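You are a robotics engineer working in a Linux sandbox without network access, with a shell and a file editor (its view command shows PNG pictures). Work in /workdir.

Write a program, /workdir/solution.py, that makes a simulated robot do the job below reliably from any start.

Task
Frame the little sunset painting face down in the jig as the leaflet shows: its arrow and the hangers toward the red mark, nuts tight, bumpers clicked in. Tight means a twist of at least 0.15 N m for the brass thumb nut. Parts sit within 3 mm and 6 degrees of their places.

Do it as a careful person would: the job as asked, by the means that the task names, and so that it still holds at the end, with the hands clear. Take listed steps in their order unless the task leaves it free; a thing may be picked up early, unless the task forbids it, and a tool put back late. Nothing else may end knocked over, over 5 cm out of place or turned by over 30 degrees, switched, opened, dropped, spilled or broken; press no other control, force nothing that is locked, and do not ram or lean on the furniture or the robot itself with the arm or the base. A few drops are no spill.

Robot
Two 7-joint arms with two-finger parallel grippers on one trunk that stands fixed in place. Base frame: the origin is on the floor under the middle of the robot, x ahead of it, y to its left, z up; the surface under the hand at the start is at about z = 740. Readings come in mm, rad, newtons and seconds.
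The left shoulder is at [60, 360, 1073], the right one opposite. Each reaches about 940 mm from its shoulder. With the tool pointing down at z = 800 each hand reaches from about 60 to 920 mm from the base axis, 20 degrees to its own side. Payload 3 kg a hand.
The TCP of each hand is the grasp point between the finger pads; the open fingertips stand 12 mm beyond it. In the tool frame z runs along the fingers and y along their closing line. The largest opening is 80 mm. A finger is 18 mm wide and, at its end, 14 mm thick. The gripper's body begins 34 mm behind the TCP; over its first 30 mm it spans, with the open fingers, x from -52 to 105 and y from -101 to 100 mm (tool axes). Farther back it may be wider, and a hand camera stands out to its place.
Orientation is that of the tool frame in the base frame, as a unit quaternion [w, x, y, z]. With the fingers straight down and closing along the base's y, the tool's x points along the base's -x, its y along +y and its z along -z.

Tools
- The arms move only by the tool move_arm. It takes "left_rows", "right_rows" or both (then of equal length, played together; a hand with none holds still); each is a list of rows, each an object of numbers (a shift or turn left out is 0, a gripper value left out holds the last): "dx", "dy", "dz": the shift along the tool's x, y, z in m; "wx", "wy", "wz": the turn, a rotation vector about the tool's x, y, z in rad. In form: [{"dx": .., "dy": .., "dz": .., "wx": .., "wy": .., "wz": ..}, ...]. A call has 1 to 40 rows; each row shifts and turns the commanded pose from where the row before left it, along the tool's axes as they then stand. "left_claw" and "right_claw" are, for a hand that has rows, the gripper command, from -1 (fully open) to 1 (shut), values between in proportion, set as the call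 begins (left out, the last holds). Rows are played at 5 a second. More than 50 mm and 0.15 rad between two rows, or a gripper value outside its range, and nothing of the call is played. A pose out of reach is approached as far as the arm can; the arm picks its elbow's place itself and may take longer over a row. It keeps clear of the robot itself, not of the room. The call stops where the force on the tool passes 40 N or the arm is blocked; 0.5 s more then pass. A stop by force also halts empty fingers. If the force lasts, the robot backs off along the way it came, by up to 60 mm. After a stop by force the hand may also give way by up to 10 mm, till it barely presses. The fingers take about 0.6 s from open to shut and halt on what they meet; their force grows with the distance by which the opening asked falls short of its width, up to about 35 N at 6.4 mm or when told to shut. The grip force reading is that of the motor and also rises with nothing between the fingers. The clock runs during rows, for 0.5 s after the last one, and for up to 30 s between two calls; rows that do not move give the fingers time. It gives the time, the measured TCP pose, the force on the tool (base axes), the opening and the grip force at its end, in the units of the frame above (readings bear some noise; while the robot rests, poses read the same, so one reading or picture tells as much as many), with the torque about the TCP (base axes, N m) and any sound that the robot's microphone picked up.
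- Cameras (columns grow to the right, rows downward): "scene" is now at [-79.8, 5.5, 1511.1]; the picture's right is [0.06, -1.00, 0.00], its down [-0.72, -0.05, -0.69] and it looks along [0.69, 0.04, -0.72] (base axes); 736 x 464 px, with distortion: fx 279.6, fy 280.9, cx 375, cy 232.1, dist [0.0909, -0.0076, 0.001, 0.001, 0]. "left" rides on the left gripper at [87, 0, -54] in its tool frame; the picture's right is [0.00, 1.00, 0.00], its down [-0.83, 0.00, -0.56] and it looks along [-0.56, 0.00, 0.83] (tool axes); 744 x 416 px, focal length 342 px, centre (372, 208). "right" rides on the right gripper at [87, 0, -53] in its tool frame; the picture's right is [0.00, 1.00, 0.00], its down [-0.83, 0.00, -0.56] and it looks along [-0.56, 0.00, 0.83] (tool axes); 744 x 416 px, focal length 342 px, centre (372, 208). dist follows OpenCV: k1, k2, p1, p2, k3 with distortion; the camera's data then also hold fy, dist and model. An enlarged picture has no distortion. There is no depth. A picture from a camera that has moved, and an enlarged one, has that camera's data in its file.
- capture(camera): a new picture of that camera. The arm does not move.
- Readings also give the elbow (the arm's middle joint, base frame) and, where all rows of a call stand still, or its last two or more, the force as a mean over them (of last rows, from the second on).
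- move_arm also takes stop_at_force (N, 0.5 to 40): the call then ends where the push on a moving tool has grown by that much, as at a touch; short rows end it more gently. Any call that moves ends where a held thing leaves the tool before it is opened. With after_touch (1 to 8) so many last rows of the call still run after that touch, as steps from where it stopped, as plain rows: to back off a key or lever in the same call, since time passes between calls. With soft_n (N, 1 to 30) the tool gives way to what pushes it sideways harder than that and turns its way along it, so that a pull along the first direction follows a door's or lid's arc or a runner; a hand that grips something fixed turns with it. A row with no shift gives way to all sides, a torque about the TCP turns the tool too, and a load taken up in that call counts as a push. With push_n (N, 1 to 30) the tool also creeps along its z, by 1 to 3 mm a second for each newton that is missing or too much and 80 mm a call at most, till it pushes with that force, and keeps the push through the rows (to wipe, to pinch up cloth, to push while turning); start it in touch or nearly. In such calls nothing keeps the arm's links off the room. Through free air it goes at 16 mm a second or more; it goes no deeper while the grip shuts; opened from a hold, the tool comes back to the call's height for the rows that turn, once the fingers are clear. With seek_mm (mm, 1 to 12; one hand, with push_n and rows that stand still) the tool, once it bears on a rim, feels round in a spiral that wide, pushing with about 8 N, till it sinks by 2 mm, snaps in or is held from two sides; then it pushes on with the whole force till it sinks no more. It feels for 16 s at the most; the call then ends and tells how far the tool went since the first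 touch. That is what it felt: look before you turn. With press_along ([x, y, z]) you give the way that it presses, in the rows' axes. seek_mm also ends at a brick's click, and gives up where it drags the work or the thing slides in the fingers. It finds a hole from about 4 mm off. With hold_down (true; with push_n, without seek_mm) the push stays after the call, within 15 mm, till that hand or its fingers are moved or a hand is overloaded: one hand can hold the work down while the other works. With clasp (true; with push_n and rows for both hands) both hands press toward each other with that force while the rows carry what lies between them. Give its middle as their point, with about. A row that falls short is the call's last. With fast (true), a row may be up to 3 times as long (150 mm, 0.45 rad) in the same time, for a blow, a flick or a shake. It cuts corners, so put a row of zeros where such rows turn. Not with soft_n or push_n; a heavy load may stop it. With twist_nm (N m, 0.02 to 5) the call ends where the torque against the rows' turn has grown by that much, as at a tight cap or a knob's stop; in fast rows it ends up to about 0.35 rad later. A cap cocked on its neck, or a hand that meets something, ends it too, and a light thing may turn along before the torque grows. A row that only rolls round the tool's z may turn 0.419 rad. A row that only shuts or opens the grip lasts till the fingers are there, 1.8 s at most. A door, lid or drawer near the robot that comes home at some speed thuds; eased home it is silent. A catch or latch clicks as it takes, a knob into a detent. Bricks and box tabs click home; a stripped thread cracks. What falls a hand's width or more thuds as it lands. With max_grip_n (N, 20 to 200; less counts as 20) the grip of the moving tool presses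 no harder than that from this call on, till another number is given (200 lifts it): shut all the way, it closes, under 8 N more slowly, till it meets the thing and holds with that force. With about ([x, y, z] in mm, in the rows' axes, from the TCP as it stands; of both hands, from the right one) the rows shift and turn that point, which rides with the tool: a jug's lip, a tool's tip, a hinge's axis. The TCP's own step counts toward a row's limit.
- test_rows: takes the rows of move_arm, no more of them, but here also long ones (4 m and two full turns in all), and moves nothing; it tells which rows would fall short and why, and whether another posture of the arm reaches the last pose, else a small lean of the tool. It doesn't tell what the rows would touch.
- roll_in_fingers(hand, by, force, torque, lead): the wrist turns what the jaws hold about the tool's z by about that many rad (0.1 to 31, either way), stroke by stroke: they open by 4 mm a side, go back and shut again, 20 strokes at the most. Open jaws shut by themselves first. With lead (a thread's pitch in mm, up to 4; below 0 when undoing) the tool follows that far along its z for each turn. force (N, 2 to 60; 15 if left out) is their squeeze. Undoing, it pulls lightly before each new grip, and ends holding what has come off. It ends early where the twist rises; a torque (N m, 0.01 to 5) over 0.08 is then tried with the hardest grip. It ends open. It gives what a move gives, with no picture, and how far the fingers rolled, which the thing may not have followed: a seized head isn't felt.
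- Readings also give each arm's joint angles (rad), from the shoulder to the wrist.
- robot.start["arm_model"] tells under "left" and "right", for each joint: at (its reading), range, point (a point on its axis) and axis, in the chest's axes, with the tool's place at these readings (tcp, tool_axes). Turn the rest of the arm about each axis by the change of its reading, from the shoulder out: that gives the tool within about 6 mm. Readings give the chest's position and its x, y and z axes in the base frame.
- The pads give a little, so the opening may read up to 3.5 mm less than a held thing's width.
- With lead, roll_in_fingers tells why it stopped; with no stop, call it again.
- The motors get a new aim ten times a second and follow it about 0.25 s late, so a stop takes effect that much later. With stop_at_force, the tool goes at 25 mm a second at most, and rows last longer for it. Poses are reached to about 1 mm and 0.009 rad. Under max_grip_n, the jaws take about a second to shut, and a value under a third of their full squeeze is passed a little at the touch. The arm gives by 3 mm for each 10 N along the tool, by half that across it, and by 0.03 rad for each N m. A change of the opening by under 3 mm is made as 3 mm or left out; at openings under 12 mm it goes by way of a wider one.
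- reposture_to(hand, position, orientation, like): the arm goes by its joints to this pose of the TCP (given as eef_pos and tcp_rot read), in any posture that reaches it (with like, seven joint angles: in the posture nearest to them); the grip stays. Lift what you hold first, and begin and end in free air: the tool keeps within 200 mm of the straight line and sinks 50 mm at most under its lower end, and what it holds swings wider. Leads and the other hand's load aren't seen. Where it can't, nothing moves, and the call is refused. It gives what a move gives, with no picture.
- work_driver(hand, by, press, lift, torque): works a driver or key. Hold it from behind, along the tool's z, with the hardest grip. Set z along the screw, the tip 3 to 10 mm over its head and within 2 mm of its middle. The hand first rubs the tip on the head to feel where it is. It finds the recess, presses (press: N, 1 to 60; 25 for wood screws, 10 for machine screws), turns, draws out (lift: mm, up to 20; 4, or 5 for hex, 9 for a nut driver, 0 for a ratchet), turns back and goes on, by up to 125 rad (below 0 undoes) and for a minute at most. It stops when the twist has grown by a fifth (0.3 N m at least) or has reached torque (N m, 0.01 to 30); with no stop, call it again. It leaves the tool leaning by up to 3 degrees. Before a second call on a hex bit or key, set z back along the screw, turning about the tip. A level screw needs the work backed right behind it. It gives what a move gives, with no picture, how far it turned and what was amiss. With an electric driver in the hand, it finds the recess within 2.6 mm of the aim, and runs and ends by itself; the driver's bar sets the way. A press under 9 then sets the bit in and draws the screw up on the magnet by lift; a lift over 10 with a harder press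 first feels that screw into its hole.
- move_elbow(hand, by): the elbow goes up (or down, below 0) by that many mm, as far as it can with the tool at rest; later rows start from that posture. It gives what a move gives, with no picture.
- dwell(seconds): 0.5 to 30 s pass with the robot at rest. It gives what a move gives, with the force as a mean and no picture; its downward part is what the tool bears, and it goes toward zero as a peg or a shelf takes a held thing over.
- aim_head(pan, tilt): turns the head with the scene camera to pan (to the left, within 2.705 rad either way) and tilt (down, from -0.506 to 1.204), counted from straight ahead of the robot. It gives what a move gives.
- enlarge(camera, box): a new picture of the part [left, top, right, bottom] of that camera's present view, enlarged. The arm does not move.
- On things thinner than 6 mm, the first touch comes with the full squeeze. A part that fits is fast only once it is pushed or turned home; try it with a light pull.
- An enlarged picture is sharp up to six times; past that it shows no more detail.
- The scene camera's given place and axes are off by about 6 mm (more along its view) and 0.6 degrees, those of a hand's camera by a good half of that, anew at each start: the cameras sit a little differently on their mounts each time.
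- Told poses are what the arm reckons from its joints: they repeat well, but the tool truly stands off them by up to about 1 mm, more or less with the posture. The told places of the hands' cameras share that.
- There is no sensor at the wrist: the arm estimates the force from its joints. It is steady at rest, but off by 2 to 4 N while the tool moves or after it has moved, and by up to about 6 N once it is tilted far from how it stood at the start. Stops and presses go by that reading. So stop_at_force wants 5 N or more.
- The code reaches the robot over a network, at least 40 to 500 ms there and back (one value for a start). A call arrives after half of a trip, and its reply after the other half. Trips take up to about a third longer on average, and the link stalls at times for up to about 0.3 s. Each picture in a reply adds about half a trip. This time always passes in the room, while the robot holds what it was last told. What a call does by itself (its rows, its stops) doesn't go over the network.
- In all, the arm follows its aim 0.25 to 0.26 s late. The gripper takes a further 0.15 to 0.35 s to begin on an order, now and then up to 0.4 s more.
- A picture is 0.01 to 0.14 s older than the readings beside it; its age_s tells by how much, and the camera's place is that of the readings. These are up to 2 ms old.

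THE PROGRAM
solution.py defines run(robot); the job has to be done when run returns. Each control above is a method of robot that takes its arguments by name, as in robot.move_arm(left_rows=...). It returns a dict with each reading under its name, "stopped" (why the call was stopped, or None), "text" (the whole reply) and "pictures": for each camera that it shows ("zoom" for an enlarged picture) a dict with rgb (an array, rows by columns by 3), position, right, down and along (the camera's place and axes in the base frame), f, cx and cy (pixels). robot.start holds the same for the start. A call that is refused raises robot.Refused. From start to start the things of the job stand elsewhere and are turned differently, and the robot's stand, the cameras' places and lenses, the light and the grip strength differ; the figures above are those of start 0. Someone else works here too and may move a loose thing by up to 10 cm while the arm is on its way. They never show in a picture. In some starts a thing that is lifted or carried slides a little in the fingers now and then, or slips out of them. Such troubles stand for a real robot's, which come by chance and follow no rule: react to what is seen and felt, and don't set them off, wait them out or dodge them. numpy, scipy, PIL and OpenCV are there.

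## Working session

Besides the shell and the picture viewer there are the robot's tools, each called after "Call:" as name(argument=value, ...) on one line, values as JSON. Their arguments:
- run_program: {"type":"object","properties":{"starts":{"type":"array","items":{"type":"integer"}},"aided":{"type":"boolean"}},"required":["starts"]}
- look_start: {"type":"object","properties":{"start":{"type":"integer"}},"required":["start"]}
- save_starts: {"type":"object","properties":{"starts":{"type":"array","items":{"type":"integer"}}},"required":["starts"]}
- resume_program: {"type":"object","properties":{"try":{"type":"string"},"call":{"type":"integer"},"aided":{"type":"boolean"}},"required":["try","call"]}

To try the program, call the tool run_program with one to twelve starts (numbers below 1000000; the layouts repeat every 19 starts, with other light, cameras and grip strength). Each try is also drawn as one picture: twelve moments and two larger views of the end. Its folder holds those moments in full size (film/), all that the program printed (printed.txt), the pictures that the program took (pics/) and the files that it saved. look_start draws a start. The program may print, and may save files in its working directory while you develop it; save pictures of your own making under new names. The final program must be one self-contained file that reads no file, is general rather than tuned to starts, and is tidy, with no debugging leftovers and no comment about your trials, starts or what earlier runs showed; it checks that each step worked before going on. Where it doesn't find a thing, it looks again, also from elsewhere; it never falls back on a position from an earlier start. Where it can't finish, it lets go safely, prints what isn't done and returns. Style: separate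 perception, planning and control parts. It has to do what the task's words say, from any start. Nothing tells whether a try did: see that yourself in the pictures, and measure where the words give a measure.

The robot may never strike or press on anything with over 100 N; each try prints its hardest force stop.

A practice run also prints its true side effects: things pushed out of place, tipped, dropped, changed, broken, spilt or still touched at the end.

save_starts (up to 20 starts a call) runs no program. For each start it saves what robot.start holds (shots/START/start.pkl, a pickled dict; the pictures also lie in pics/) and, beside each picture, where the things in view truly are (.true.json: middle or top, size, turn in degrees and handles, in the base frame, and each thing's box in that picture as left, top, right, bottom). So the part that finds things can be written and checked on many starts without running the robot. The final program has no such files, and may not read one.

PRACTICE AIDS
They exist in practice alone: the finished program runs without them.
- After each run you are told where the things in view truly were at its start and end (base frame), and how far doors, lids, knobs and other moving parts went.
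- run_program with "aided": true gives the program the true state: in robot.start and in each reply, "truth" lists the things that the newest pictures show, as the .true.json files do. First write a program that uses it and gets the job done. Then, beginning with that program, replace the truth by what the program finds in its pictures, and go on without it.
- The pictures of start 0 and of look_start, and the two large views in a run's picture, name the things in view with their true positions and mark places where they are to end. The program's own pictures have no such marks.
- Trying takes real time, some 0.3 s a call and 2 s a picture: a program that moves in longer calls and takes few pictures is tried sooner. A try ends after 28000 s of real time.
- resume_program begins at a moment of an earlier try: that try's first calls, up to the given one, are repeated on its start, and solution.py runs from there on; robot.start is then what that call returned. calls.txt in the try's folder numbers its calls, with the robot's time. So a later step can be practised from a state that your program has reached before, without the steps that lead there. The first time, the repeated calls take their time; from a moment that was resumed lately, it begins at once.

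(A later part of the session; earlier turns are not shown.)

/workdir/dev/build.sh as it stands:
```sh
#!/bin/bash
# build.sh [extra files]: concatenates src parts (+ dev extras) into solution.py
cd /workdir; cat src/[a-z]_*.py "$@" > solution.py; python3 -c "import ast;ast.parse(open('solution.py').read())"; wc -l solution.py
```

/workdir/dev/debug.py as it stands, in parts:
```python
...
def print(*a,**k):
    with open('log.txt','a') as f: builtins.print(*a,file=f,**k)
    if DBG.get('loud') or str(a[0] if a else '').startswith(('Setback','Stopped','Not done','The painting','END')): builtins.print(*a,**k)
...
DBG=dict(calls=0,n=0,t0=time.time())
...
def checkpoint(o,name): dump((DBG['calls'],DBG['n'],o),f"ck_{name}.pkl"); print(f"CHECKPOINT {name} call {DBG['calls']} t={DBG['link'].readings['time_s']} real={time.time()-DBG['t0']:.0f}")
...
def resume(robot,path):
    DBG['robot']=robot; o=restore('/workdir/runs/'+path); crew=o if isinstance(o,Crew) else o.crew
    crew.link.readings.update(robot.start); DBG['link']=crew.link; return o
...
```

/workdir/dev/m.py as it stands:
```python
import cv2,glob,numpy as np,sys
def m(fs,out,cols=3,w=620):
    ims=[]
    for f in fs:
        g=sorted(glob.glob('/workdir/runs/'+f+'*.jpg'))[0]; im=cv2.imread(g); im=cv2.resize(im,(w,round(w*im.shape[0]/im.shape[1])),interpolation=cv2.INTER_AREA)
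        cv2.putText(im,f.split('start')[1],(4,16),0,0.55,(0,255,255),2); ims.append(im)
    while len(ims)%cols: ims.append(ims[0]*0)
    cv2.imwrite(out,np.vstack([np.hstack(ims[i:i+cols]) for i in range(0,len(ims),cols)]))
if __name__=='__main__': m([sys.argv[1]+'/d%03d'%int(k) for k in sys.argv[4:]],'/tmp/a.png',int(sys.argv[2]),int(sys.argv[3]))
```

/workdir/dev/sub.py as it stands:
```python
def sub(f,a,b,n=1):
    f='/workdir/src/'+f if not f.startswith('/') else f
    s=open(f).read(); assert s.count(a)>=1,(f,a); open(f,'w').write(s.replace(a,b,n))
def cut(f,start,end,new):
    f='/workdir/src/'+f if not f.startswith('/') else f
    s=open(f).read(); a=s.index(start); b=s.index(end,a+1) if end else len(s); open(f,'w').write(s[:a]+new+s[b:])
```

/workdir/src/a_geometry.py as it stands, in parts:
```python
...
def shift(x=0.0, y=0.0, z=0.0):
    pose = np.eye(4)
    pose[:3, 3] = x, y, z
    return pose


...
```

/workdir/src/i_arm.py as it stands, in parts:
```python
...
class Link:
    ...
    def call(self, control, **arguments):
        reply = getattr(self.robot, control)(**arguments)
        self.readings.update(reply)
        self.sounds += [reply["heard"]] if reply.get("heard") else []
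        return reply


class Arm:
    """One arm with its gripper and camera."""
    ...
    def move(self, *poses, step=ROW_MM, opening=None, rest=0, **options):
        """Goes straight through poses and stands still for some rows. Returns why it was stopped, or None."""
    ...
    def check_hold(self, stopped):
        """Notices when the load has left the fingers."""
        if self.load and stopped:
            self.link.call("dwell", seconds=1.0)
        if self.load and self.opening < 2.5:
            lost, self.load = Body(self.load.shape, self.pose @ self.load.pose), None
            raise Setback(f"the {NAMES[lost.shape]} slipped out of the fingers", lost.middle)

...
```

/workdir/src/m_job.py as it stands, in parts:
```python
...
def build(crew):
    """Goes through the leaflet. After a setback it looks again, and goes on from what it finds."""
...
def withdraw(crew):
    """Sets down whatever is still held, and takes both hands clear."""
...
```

```bash
cd /workdir && ls runs | sed 's/_start.*//' | uniq -c | tail -22 | tr '\n' ' '; echo; for d in runs/03[5-9]_* runs/04[0-5]_*; do [ -f $d/log.txt ] && { s=$(grep -h "^Setback" $d/log.txt | sed 's/Setback: the //;s/ out of the fingers//' | sort | uniq -c | tr -s ' ' | tr '\n' ';'); [ -n "$s" ] && echo "$(basename $d) $s"; }; done | cut -c1-260
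```

```text
      1 026       1 027       1 028       1 029       1 030       1 031       6 032       7 033       6 034       4 035       6 036       1 037       1 038       7 039       1 041       7 042       7 043      12 044      12 045       1 046       1 047       1 048 
039_start39  1 short bar is not where it was.;
039_start41  1 drilled bar does not go down into the jig.;
039_start42  11 Setback: neither hand gets at the hanger bar.; 2 nut is not where it was.;
039_start47  2 Setback: something is in the way of the nut.; 7 bumper is not where it was.; 1 clip slipped.; 1 hanger bar does not go down into the jig.; 2 nut slipped.;
039_start49  1 Setback: something is in the way of the nut.; 2 nut is not where it was.;
041_start47  1 bumper is not where it was.;
042_start40  1 hanger bar is not where it was.;
042_start42  1 Setback: something is in the way of the clip.; 2 clip is not where it was.; 2 clip slipped.; 1 peg is not in its place.;
042_start43  1 clip is not where it was.; 1 peg slipped.; 1 short bar is not where it was.;
042_start44  1 drilled bar is not where it was.;
042_start45  1 peg is not where it was.; 1 peg sits askew in the fingers.;
042_start46  1 drilled bar slipped.; 1 peg is not in its place.;
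043_start50  1 Setback: something is in the way of the peg.; 1 clip slipped.; 1 short bar is not where it was.;
043_start52  1 bumper is not where it was.; 1 short bar is not where it was.;
043_start53  1 nut is not where it was.;
044_start120  1 hanger bar is not in its place.;
044_start121  1 nut is not where it was.;
044_start122  1 hanger bar slipped.; 1 nut is not where it was.;
044_start124  1 hanger bar does not go down into the jig.; 1 painting is not in its place.;
044_start125  1 nut is not where it was.; 3 nut slipped.; 1 short bar is not where it was.;
044_start126  1 bumper is not where it was.;
044_start127  1 nut is not in its place.;
044_start128  1 bumper is not where it was.;
044_start130  1 hanger bar does not go down into the jig.; 1 hanger bar slipped.;
045_start132  1 clip does not go into its place.; 1 hanger bar is not where it was.; 1 hanger bar slipped.; 1 nut slipped.;
045_start133  1 drilled bar is not where it was.;
045_start134  1 Setback: something is in the way of the bumper.; 1 bumper is not where it was.;
045_start135  2 short bar slipped.;
045_start137  1 short bar is not where it was.;
045_start138  2 clip is not where it was.;
045_start139  1 Setback: something is in the way of the nut.; 10 nut is not in its place.; 1 nut is not where it was.; 1 nut slipped.;
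```

```bash
cd /workdir && for d in runs/039_* runs/04[0-5]_*; do [ -f $d/log.txt ] && python3 - $d <<'EOF'
import sys,re
L=open(sys.argv[1]+'/log.txt').read().split('\n')
for i,l in enumerate(L):
    if 'slipped' in l:
        j=max(k for k in range(i) if re.match(r'\[\d+ d\d+\] [a-zD]',L[k]))
        print(sys.argv[1][5:], L[j][:50],'|',[x[:48] for x in L[j+1:i] if x.startswith('STOP')],L[i-1])
EOF
done; grep -h "load_" runs/04[2-5]_*/log.txt | python3 -c "
import sys,re,numpy as np
for l in sys.stdin:
    e=np.array(l[l.index('[')+1:l.index(']')].split(),float)
    if 'painting' in l and (np.abs(e[:3]).max()>5 or np.abs(e[3:]).max()>4): print(l.rstrip())
" | head -50
```

```text
039_start47 [46 d0] clip [702. 250. 756.] left lean 0 w14 -> ( | ['STOP[58] reposture_to stopped (left hand): the h'] [59 d3] ! [555. 366. 865.]
039_start47 [857 d168] nut [515. 180. 746.] left lean 0 w22 -> | ['STOP[869] move_arm stopped in row 2 (left hand):'] [870 d171] ! [515. 178. 867.]
039_start47 [959 d191] nut [577. -78. 760.] left lean 46 w22 - | ['STOP[972] reposture_to stopped (left hand): the '] [973 d194] ! [574. -89. 869.]
042_start42 [404 d91] clip [ 426. -524.  742.] right lean 7 w1 | ['STOP[417] reposture_to stopped (right hand): the'] [418 d94] ! [ 460. -466.  863.]
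042_start42 [514 d117] clip [ 408. -520.  745.] right lean 46  | ['STOP[525] reposture_to stopped (right hand): the'] [526 d120] ! [ 533. -521.  862.]
042_start43 [292 d57] peg [ 439. -116.  747.] right lean 0 w22 | ['STOP[305] move_arm stopped in row 4 (right hand)'] [306 d60] ! [499. 155. 795.]
042_start46 [68 d5] drilled bar [539. 347. 760.] left lean 0 w | ['STOP[77] move_arm stopped in row 3 (left hand): '] [78 d7] ! [539. 346. 801.]
043_start50 [47 d0] clip [627. 201. 755.] left lean 0 w14 -> ( | ['STOP[58] reposture_to stopped (left hand): the h'] [59 d3] ! [705. 360. 864.]
044_start122 [47 d0] hanger bar [519. 500. 760.] left lean 0 w2 | ['STOP[57] move_arm stopped in row 2 (left hand): '] [58 d3] ! [517. 500. 877.]
044_start125 [517 d118] nut [ 627. -445.  746.] right lean 0 w2 | ['STOP[526] move_arm stopped in row 5 (right hand)'] [527 d120] ! [ 627. -444.  815.]
044_start125 [696 d160] nut [490. 196. 746.] left lean 0 w22 -> | ['STOP[709] reposture_to stopped (left hand): the '] [710 d163] ! [504. 187. 866.]
044_start125 [867 d197] nut [527. 183. 751.] left lean 46 w22 - | ['STOP[878] move_arm stopped in row 2 (left hand):'] [879 d200] ! [526. 183. 871.]
044_start130 [127 d12] hanger bar [638. 697. 760.] left lean 0  | ['STOP[141] move_arm stopped in row 4 (left hand):'] [142 d15] ! [599. 206. 808.]
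045_start132 [61 d4] hanger bar [667. 437. 761.] left lean 0 w2 | ['STOP[72] reposture_to stopped (left hand): the h'] [73 d7] ! [702. 117. 876.]
045_start132 [587 d130] nut [ 574. -168.  754.] left lean 0 w22 | ['STOP[599] reposture_to stopped (left hand): the '] [600 d133] ! [640. 112. 868.]
045_start135 [93 d10] short bar [733. 370. 760.] left lean 0 w2 | ['STOP[102] move_arm stopped in row 5 (left hand):'] [103 d12] ! [732. 371. 831.]
045_start135 [112 d14] short bar [737. 378. 761.] left lean 0 w | ['STOP[122] move_arm stopped in row 2 (left hand):'] [123 d17] ! [737. 379. 878.]
045_start139 [715 d156] nut [464. -15. 746.] left lean 0 w22 -> | ['STOP[727] move_arm stopped in row 2 (left hand):'] [728 d159] ! [466. -14. 866.]
  d077_load_painting s=0.86 [-21.9   2.7   0.    0.1  -0.    0.8]
  d080_load_painting s=0.83 [18.1 -0.   0.3  0.2 -4.  -0.1]
  d075_load_painting s=0.80 [-31.2   2.9   0.    0.    0.    0.6]
  d078_load_painting s=0.83 [27.3 -0.2  2.  -0.1 -4.2 -0.4]
  d075_load_painting s=0.89 [-1.1 -5.4  0.   0.1 -0.1  0. ]
  d083_load_painting s=0.82 [ 0.4 -0.1 -5.4  0.3  0.2 -0.6]
  d088_load_painting s=0.55 [-2.2 -0.4 -5.3  0.   0.  -1.4]
  d069_load_painting s=0.93 [-1.3  5.4  0.   0.   0.3 -0.6]
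  d074_load_painting s=0.79/0.98 [-20.    0.5   0.    0.1   0.    0.4]
  d077_load_painting s=0.84/0.97 [18.   0.   1.2  0.  -3.8  0.1]
  d083_load_painting s=0.90/0.93 [ 0.1 10.1 -0.  -0.1  0.4 -3. ]
  d070_load_painting s=0.80/0.91 [-5.3  0.7 -0.  -0.1  0.1 -2.4]
```

```bash
cd /workdir && grep -h "CHECKPOINT pegs" runs/045_*/log.txt | head -12; ls -d runs/045_*| tr '\n' ' '; cat > dev/x18.py <<'EOF'
def run(robot):
    crew=resume(robot,'045_start133/ck_pegs.pkl'); w=crew.world
    _lw=Arm.lower
    def lw(s,depth,**k):
        if depth==-120 and not DBG.get('dropped'):
            DBG['dropped']=1; _lw(s,-60,step=20); s.link.call('move_arm',**{s.side+'_rows':[{'dz':-0.14},{'dz':0.0}],s.side+'_claw':-1,'fast':True}); s.aim=s.pose
            return s.move(rest=2,opening=0)
        return _lw(s,depth,**k)
    Arm.lower=lw
    _adv=globals()['advance']
    def adv(crew):
        return ('painting',0) not in crew.world.built and _adv(crew)
    globals()['advance']=adv
    globals()['search']=lambda *a: False
    DBG['maxsb']=4
    try: build(crew)
    except (Stuck,Setback) as e: print('Stopped',e)
    withdraw(crew); print('END',len(crew.world.built))
EOF
dev/build.sh dev/debug.py dev/x18.py; grep -A30 "CHECKPOINT pegs" runs/045_start133/log.txt | cut -c1-150 | head -24
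```

```text
CHECKPOINT pegs call 317 t=512.3 real=1256
CHECKPOINT pegs call 290 t=470.3 real=1350
CHECKPOINT pegs call 310 t=595.0 real=1365
CHECKPOINT pegs call 322 t=544.1 real=1389
CHECKPOINT pegs call 347 t=618.6 real=1527
CHECKPOINT pegs call 377 t=712.0 real=1577
CHECKPOINT pegs call 279 t=533.0 real=1323
CHECKPOINT pegs call 313 t=515.2 real=1471
CHECKPOINT pegs call 301 t=503.0 real=1402
CHECKPOINT pegs call 325 t=608.1 real=1450
CHECKPOINT pegs call 285 t=602.2 real=1448
runs/045_start132 runs/045_start133 runs/045_start134 runs/045_start135 runs/045_start136 runs/045_start137 runs/045_start138 runs/045_start139 runs/045_start140 runs/045_start141 runs/045_start142 runs/045_start143 3108 solution.py
CHECKPOINT pegs call 290 t=470.3 real=1350
pa100/2.0 cl79 cl75 cl71 cl73 bu83/1.0 nu77 bu80/1.0 nu74 nu64 nu71 | missing {} ['ji', 'le', 'ea', 'ra', 'bo']
  d067_sight_painting_painting s=0.73/0.95 [-0.5 -0.3  0.1 -0.   0.   0.4]
  d068_sight_painting_painting s=0.79/0.95 [-0.1  0.3  0.   0.  -0.  -0.2]
  closed hook_painting 15.9
  d069_load_painting s=0.86/0.81 [1.4 4.3 0.  0.1 0.1 1.6]
  d070_hand_over_painting s=0.74/0.94 [-2.9 -0.8  0.7  0.6 -0.6 -1.9]
  d071_hand_over_painting s=0.79/0.91 [-0.7 -0.3 -1.1 -0.6  0.4  0.1]
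  closed hand_over 19.7
  d072_load_painting s=0.79/0.88 [-0.4 -0.1  0.1 -0.4  0.5 -0. ]
  d073_sighted_hanger_bar s=0.85/0.76 [-0.2  0.8 -0.  -0.  -0.   0.6]
  d074_sighted_short_bar s=0.59/0.81 [-0.4 -0.6  0.   0.   0.   0. ]
  d075_sighted_drilled_bar s=0.00/0.00 [0. 0. 0. 0. 0. 0.]
  d076_sighted_short_bar s=0.77/0.79 [ 0.9 -0.7 -0.  -0.  -0.  -0. ]
  feel enter True -0.39 0.2
  feel enter True 0.21 0.8
  d077_sighted_hanger_bar s=0.91/0.81 [-0.  -0.1 -0.   0.   0.   0. ]
  d078_sighted_short_bar s=0.84/0.83 [ 0.4  0.4 -0.   0.  -0.   0.2]
  d079_sighted_drilled_bar s=0.90/0.81 [-0.2  0.1 -0.   0.   0.  -0. ]
  d080_sighted_short_bar s=0.92/0.92 [-0.9  0.8 -0.   0.  -0.  -0.3]
  d081_seated_painting s=0.71/0.90 [-0.  -0.6 -0.5 -0.1  0.   0. ]
  height ('painting', 0) -0.51
CHECKPOINT painting call 343 t=565.8 real=1435
[343 d81] clip [662. -87. 757.] left lean 0 w14 -> ('clip', 1)
```

Call:
resume_program(try="045_start133", call=290)

```text
start 133: the program ran to its end; ended at 595 s after 62 calls; force stops 0; side effects: none; picture: runs/049_start133/film.png
truly, at the start (base frame, mm): hanger frame bar middle [761.0, 553.0, 760.0], turned -4.0 degrees; drilled frame bar middle [746.0, 415.0, 760.0], turned 2.0 degrees; short frame bar middle [646.0, 483.0, 760.0], turned 1.0 degrees; short frame bar middle [657.0, 680.0, 760.0], turned -160.0 degrees; yellow bow-tie peg middle [730.0, 28.0, 746.0], turned -102.0 degrees; white canvas clip middle [843.0, 225.0, 743.0], turned 60.0 degrees; yellow bow-tie peg middle [508.0, -43.0, 746.0], turned -2.0 degrees; white canvas clip middle [661.0, -86.0, 756.0], turned 61.0 degrees; yellow bow-tie peg middle [504.0, 87.0, 746.0], turned -48.0 degrees; white canvas clip middle [806.0, -2.0,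 743.0], turned -48.0 degrees; yellow bow-tie peg middle [502.0, -201.0, 746.0], turned 83.0 degrees; white canvas clip middle [860.0, 91.0, 743.0], turned 56.0 degrees; little sunset painting middle [798.0, -96.0, 780.0], turned -86.0 degrees; brass thumb nut middle [542.0, 37.0, 745.0], turned -169.0 degrees; brass thumb nut middle [530.0, -124.0, 753.0], turned -139.0 degrees; brass thumb nut middle [858.0, -230.0, 745.0], turned 33.0 degrees
truly, at the end (base frame, mm): hanger frame bar middle [750.0, 206.0, 772.0], turned 90.0 degrees; drilled frame bar middle [600.0, 205.0, 772.0], turned -90.0 degrees; short frame bar middle [675.0, 305.0, 772.0], turned -180.0 degrees; short frame bar middle [675.0, 105.0, 772.0], turned 0.0 degrees; yellow bow-tie peg middle [599.0, 105.0, 766.0], turned -45.0 degrees; white canvas clip middle [843.0, 225.0, 743.0], turned 60.0 degrees; yellow bow-tie peg middle [750.0, 306.0, 766.0], turned 135.0 degrees; white canvas clip middle [661.0, -86.0, 756.0], turned 61.0 degrees; yellow bow-tie peg middle [750.0, 105.0, 766.0], turned -132.0 degrees; white canvas clip middle [806.0, -2.0, 743.0], turned -48.0 degrees; yellow bow-tie peg middle [599.0, 305.0, 766.0], turned 45.0 degrees; white canvas clip middle [860.0, 91.0, 743.0], turned 56.0 degrees; little sunset painting middle [674.0, 205.0, 765.0], turned 90.0 degrees; brass thumb nut middle [542.0, 37.0, 745.0], turned -169.0 degrees; brass thumb nut middle [530.0, -124.0, 753.0], turned -139.0 degrees; brass thumb nut middle [851.0, -218.0, 745.0], turned 29.0 degrees
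Setback: the painting slipped out of the fingers.
END 9
```

```bash
cd /workdir && cut -c1-150 runs/049_start133/log.txt | head -18; python3 dev/m.py 049_start133 3 500 67 68 69 70 71 72
```

```text
pa100/2.0 cl79 cl75 cl71 cl73 bu83/1.0 nu77 bu80/1.0 nu74 nu64 nu71 | missing {} ['ji', 'le', 'ea', 'ra', 'bo']
  d067_sight_painting_painting s=0.71/0.92 [-0.7 -0.4  0.1 -0.  -0.   0.5]
  d068_sight_painting_painting s=0.80/0.96 [ 0.   0.3  0.  -0.  -0.  -0.3]
  closed hook_painting 15.7
[312 d68] ! [ 806. -204.  916.]
Setback: the painting slipped out of the fingers.
cl79 cl75 cl71 cl73 bu83/1.0 nu77 bu80/1.0 nu74 nu64 pa100 nu66 bu50/1.8 bu50/1.4 bu50/1.0 bu43/1.7 bu43/1.0 bu41/1.0 | missing {} ['ji', 'le', 'ea', 
[320 d70] painting [ 863. -320.  747.] right lean 24 w20 -> ('painting', 0)
  d071_examine_painting s=0.72/0.97 [-0.5 -0.1  0.7  0.   0.   0.1]
  d072_examine_painting s=0.73/0.95 [ 0. -0. -0. -0. -0.  0.]
  closed take 19.7
  d073_load_painting s=0.74/0.89 [-0.1 -0.   0.   0.   0.8 -0.1]
  d074_load_painting s=0.67/0.97 [-0.1 -0.  -0.1 -0.1 -0.2  0. ]
  d075_sighted_hanger_bar s=0.80/0.82 [ 0.3 -0.   0.  -0.  -0.   0.4]
  d076_sighted_short_bar s=0.49/0.79 [-0.2 -1.3  0.   0.   0.   0.1]
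  d077_sighted_drilled_bar s=0.00/0.00 [0. 0. 0. 0. 0. 0.]
  d078_sighted_short_bar s=0.88/0.85 [ 0.6 -0.  -0.  -0.  -0.  -0.1]
  feel enter True -0.68 -0.1
```

View /tmp/a.png

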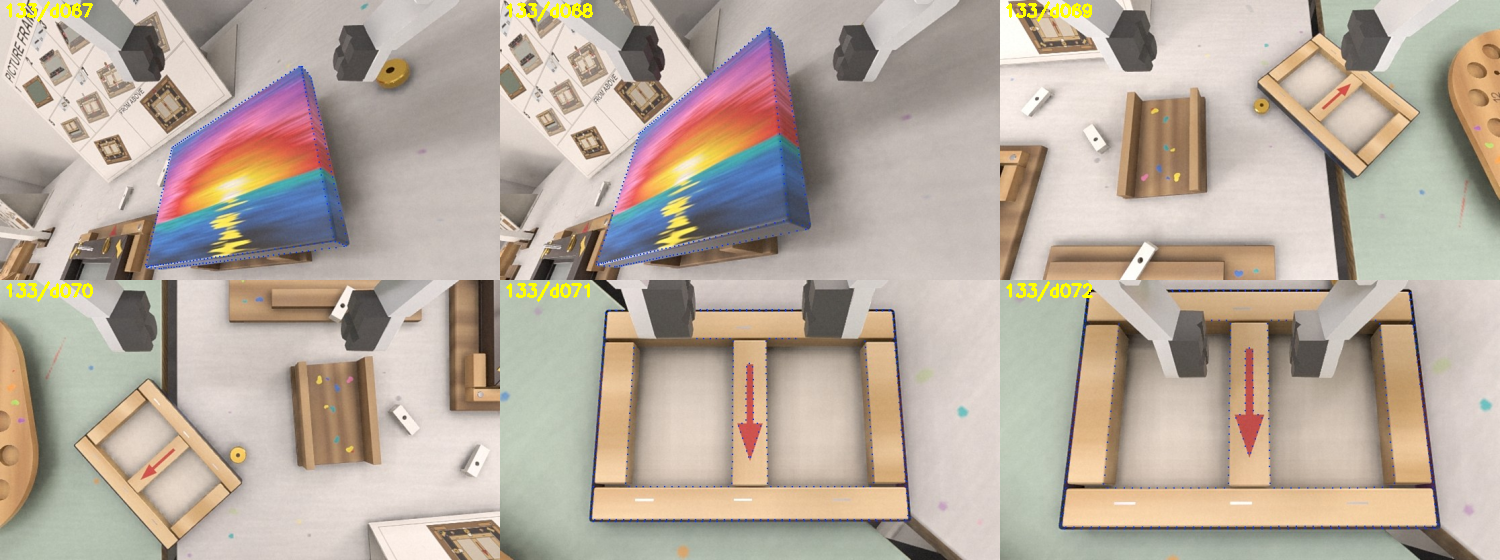

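```bash
cd /workdir && python3 - <<'EOF'
exec(open('/workdir/dev/sub.py').read())
sub('/workdir/dev/x18.py',"_lw(s,-60,step=20); s.link.call('move_arm',**{s.side+'_rows':[{'dz':-0.14},{'dz':0.0}],s.side+'_claw':-1,'fast':True}); s.aim=s.pose","_lw(s,-70,step=20); L,s.load=s.load,None; s.move(rest=3,opening=80); _lw(s,-50,step=20); s.move(s.aim@shift(z=-60)); s.load=L")
EOF
dev/build.sh dev/debug.py dev/x18.py
```

```text
3108 solution.py
```

Call:
resume_program(try="045_start133", call=290)

```text
start 133: the program ran to its end; ended at 566 s after 52 calls; force stops 0; side effects: none; picture: runs/050_start133/film.png
truly, at the start (base frame, mm): hanger frame bar middle [761.0, 553.0, 760.0], turned -4.0 degrees; drilled frame bar middle [746.0, 415.0, 760.0], turned 2.0 degrees; short frame bar middle [646.0, 483.0, 760.0], turned 1.0 degrees; short frame bar middle [657.0, 680.0, 760.0], turned -160.0 degrees; yellow bow-tie peg middle [730.0, 28.0, 746.0], turned -102.0 degrees; white canvas clip middle [843.0, 225.0, 743.0], turned 60.0 degrees; yellow bow-tie peg middle [508.0, -43.0, 746.0], turned -2.0 degrees; white canvas clip middle [661.0, -86.0, 756.0], turned 61.0 degrees; yellow bow-tie peg middle [504.0, 87.0, 746.0], turned -48.0 degrees; white canvas clip middle [806.0, -2.0, 743.0], turned -48.0 degrees; yellow bow-tie peg middle [502.0, -201.0, 746.0], turned 83.0 degrees; white canvas clip middle [860.0, 91.0, 743.0], turned 56.0 degrees; little sunset painting middle [798.0, -96.0, 780.0], turned -86.0 degrees; brass thumb nut middle [542.0, 37.0, 745.0], turned -169.0 degrees; brass thumb nut middle [530.0, -124.0, 753.0], turned -139.0 degrees; brass thumb nut middle [858.0, -230.0, 745.0], turned 33.0 degrees
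truly, at the end (base frame, mm): hanger frame bar middle [750.0, 206.0, 772.0], turned 90.0 degrees; drilled frame bar middle [600.0, 205.0, 772.0], turned -90.0 degrees; short frame bar middle [675.0, 305.0, 772.0], turned -180.0 degrees; short frame bar middle [675.0, 105.0, 772.0], turned 0.0 degrees; yellow bow-tie peg middle [599.0, 105.0, 766.0], turned -45.0 degrees; white canvas clip middle [843.0, 225.0, 743.0], turned 60.0 degrees; white canvas clip middle [661.0, -86.0, 756.0], turned 61.0 degrees; yellow bow-tie peg middle [750.0, 105.0, 766.0], turned -132.0 degrees; white canvas clip middle [803.0, 35.0, 743.0], turned -113.0 degrees; white canvas clip middle [860.0, 91.0, 743.0], turned 56.0 degrees; little sunset painting middle [780.0, -67.0, 780.0], turned -88.0 degrees; brass thumb nut middle [542.0, 37.0, 745.0], turned -169.0 degrees; brass thumb nut middle [530.0, -124.0, 753.0], turned -139.0 degrees; brass thumb nut middle [858.0, -230.0, 745.0], turned 33.0 degrees; brass thumb nut middle [502.0, 147.0, 745.0], turned -34.0 degrees; cork bumper middle [585.0, -258.0, 747.0], turned -173.0 degrees
Setback: the painting slipped out of the fingers.
Setback: no finger gets under the painting.
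Setback: no finger gets under the painting.
Stopped DEV setback cap: no finger gets under the painting
END 8
```

```bash
cd /workdir && cut -c1-150 runs/050_start133/log.txt | head -18; python3 dev/m.py 050_start133 2 700 69 70
```

```text
pa100/2.0 cl79 cl75 cl71 cl73 bu83/1.0 nu77 bu80/1.0 nu74 nu64 nu71 | missing {} ['ji', 'le', 'ea', 'ra', 'bo']
  d067_sight_painting_painting s=0.72/0.90 [-0.4 -0.3  0.1 -0.   0.   0.5]
  d068_sight_painting_painting s=0.79/0.94 [-0.   0.4  0.   0.  -0.  -0.3]
  closed hook_painting 15.7
[314 d68] ! [ 801. -132.  941.]
Setback: the painting slipped out of the fingers.
cl79 cl71 cl73 bu83/1.0 nu77 bu80/1.0 nu74 nu64 nu71 pa100/2.0 cl60/1.12 bu50/1.3 bu46/1.0 | missing {} ['ji', 'le', 'ea', 'ra', 'bo']
[322 d70] ! [781. -68. 780.]
Setback: no finger gets under the painting.
cl79 cl71 cl73 bu83/1.0 nu77 bu80/1.0 nu74 nu64 nu71 pa100/2.0 cl60/1.12 | missing {} ['ji', 'le', 'ea', 'ra', 'bo']
[331 d72] ! [781. -68. 780.]
Setback: no finger gets under the painting.
cl79 cl71 cl73 bu83/1.0 nu77 bu80/1.0 nu74 nu64 nu71 pa100/2.0 cl60/1.12 | missing {} ['ji', 'le', 'ea', 'ra', 'bo']
[341 d74] ! [781. -68. 780.]
Stopped DEV setback cap: no finger gets under the painting
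END 8
```

View /tmp/a.png

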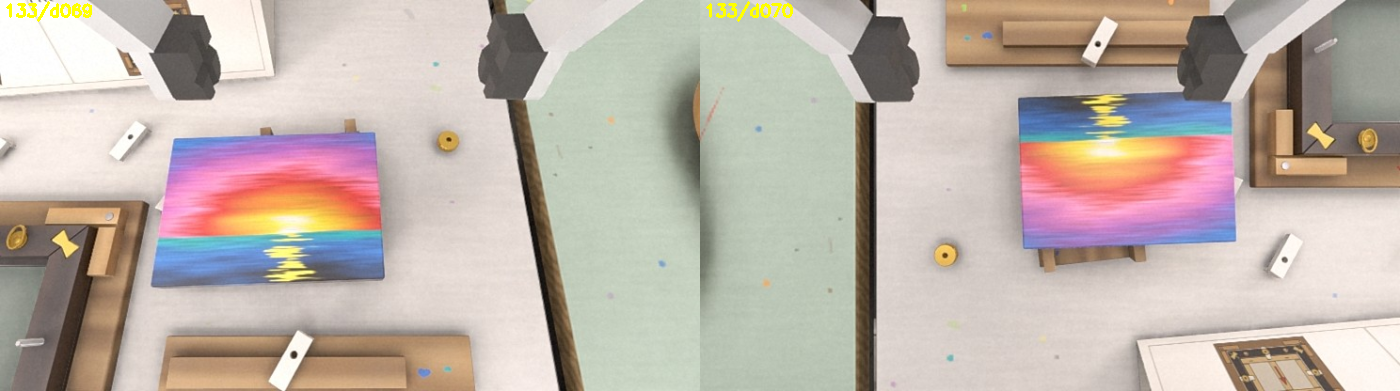

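```bash
cd /workdir && cat >> dev/debug.py <<'EOF'
_recover=recover
def recover(crew,point):
    DBG['nrec']=DBG.get('nrec',0)+1; crew.point=point
    if DBG['nrec']<=5: checkpoint(crew,f"sb{DBG['nrec']}")
    _recover(crew,point)
EOF
cp -r src old/src_051; dev/build.sh dev/debug.py; python3 dev/dry.py 9 13 & python3 dev/dry.py 1 16; wait; df -h /workdir | tail -1
```

```text
3095 solution.py
1 13s <clip0.0r> <clip0.0r> hl dl sl sl pr pr pl pl PAINTr0 cr cr cl <DRAG clip [ 14. -14.] r lean0 o0> <clip2.0r> <clip2.0l> <clip1.0l> cr nr nr nl nl <bumper1.0r> br <bumper1.0r> bl
9 18s <clip0.0l> hl dl sl sl pr pr pl <peg0.0r> pl PAINTr0 cl cl <clip0.0l> cl <clip0.0l> cl nl nl nr nl <bumper1.0l> <bumper1.0l> bl <DRAG bumper [-34.   9.] r lean36 o31> <DRAG bumper [-21. -77.] r lean24 o29> <bumper1.0r> <bumper1.0r> br
16 13s hl dl sl sl pl pl <peg1.0r> pr pl PAINTr0 cr cl <clip1.0r> cl <DRAG clip [ 30. -18.] r lean0 o0> <clip1.0r> <clip1.0r> cr nl nl nr <nut1.34r> nr <bumper1.0r> br <bumper1.0r> bl
13 12s <clip0.0l> <clip0.0l> hl dl sl sl pr pl pl <DRAG peg [ 30. -18.] r lean0 o0> pr PAINTr-15 cr cl cl cl nr nr nl <nut1.37r> nl <bumper1.1r> <bumper1.0r> br <bumper1.0r> bl
/dev/vda        252G  9.8G   72G  13% /
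```

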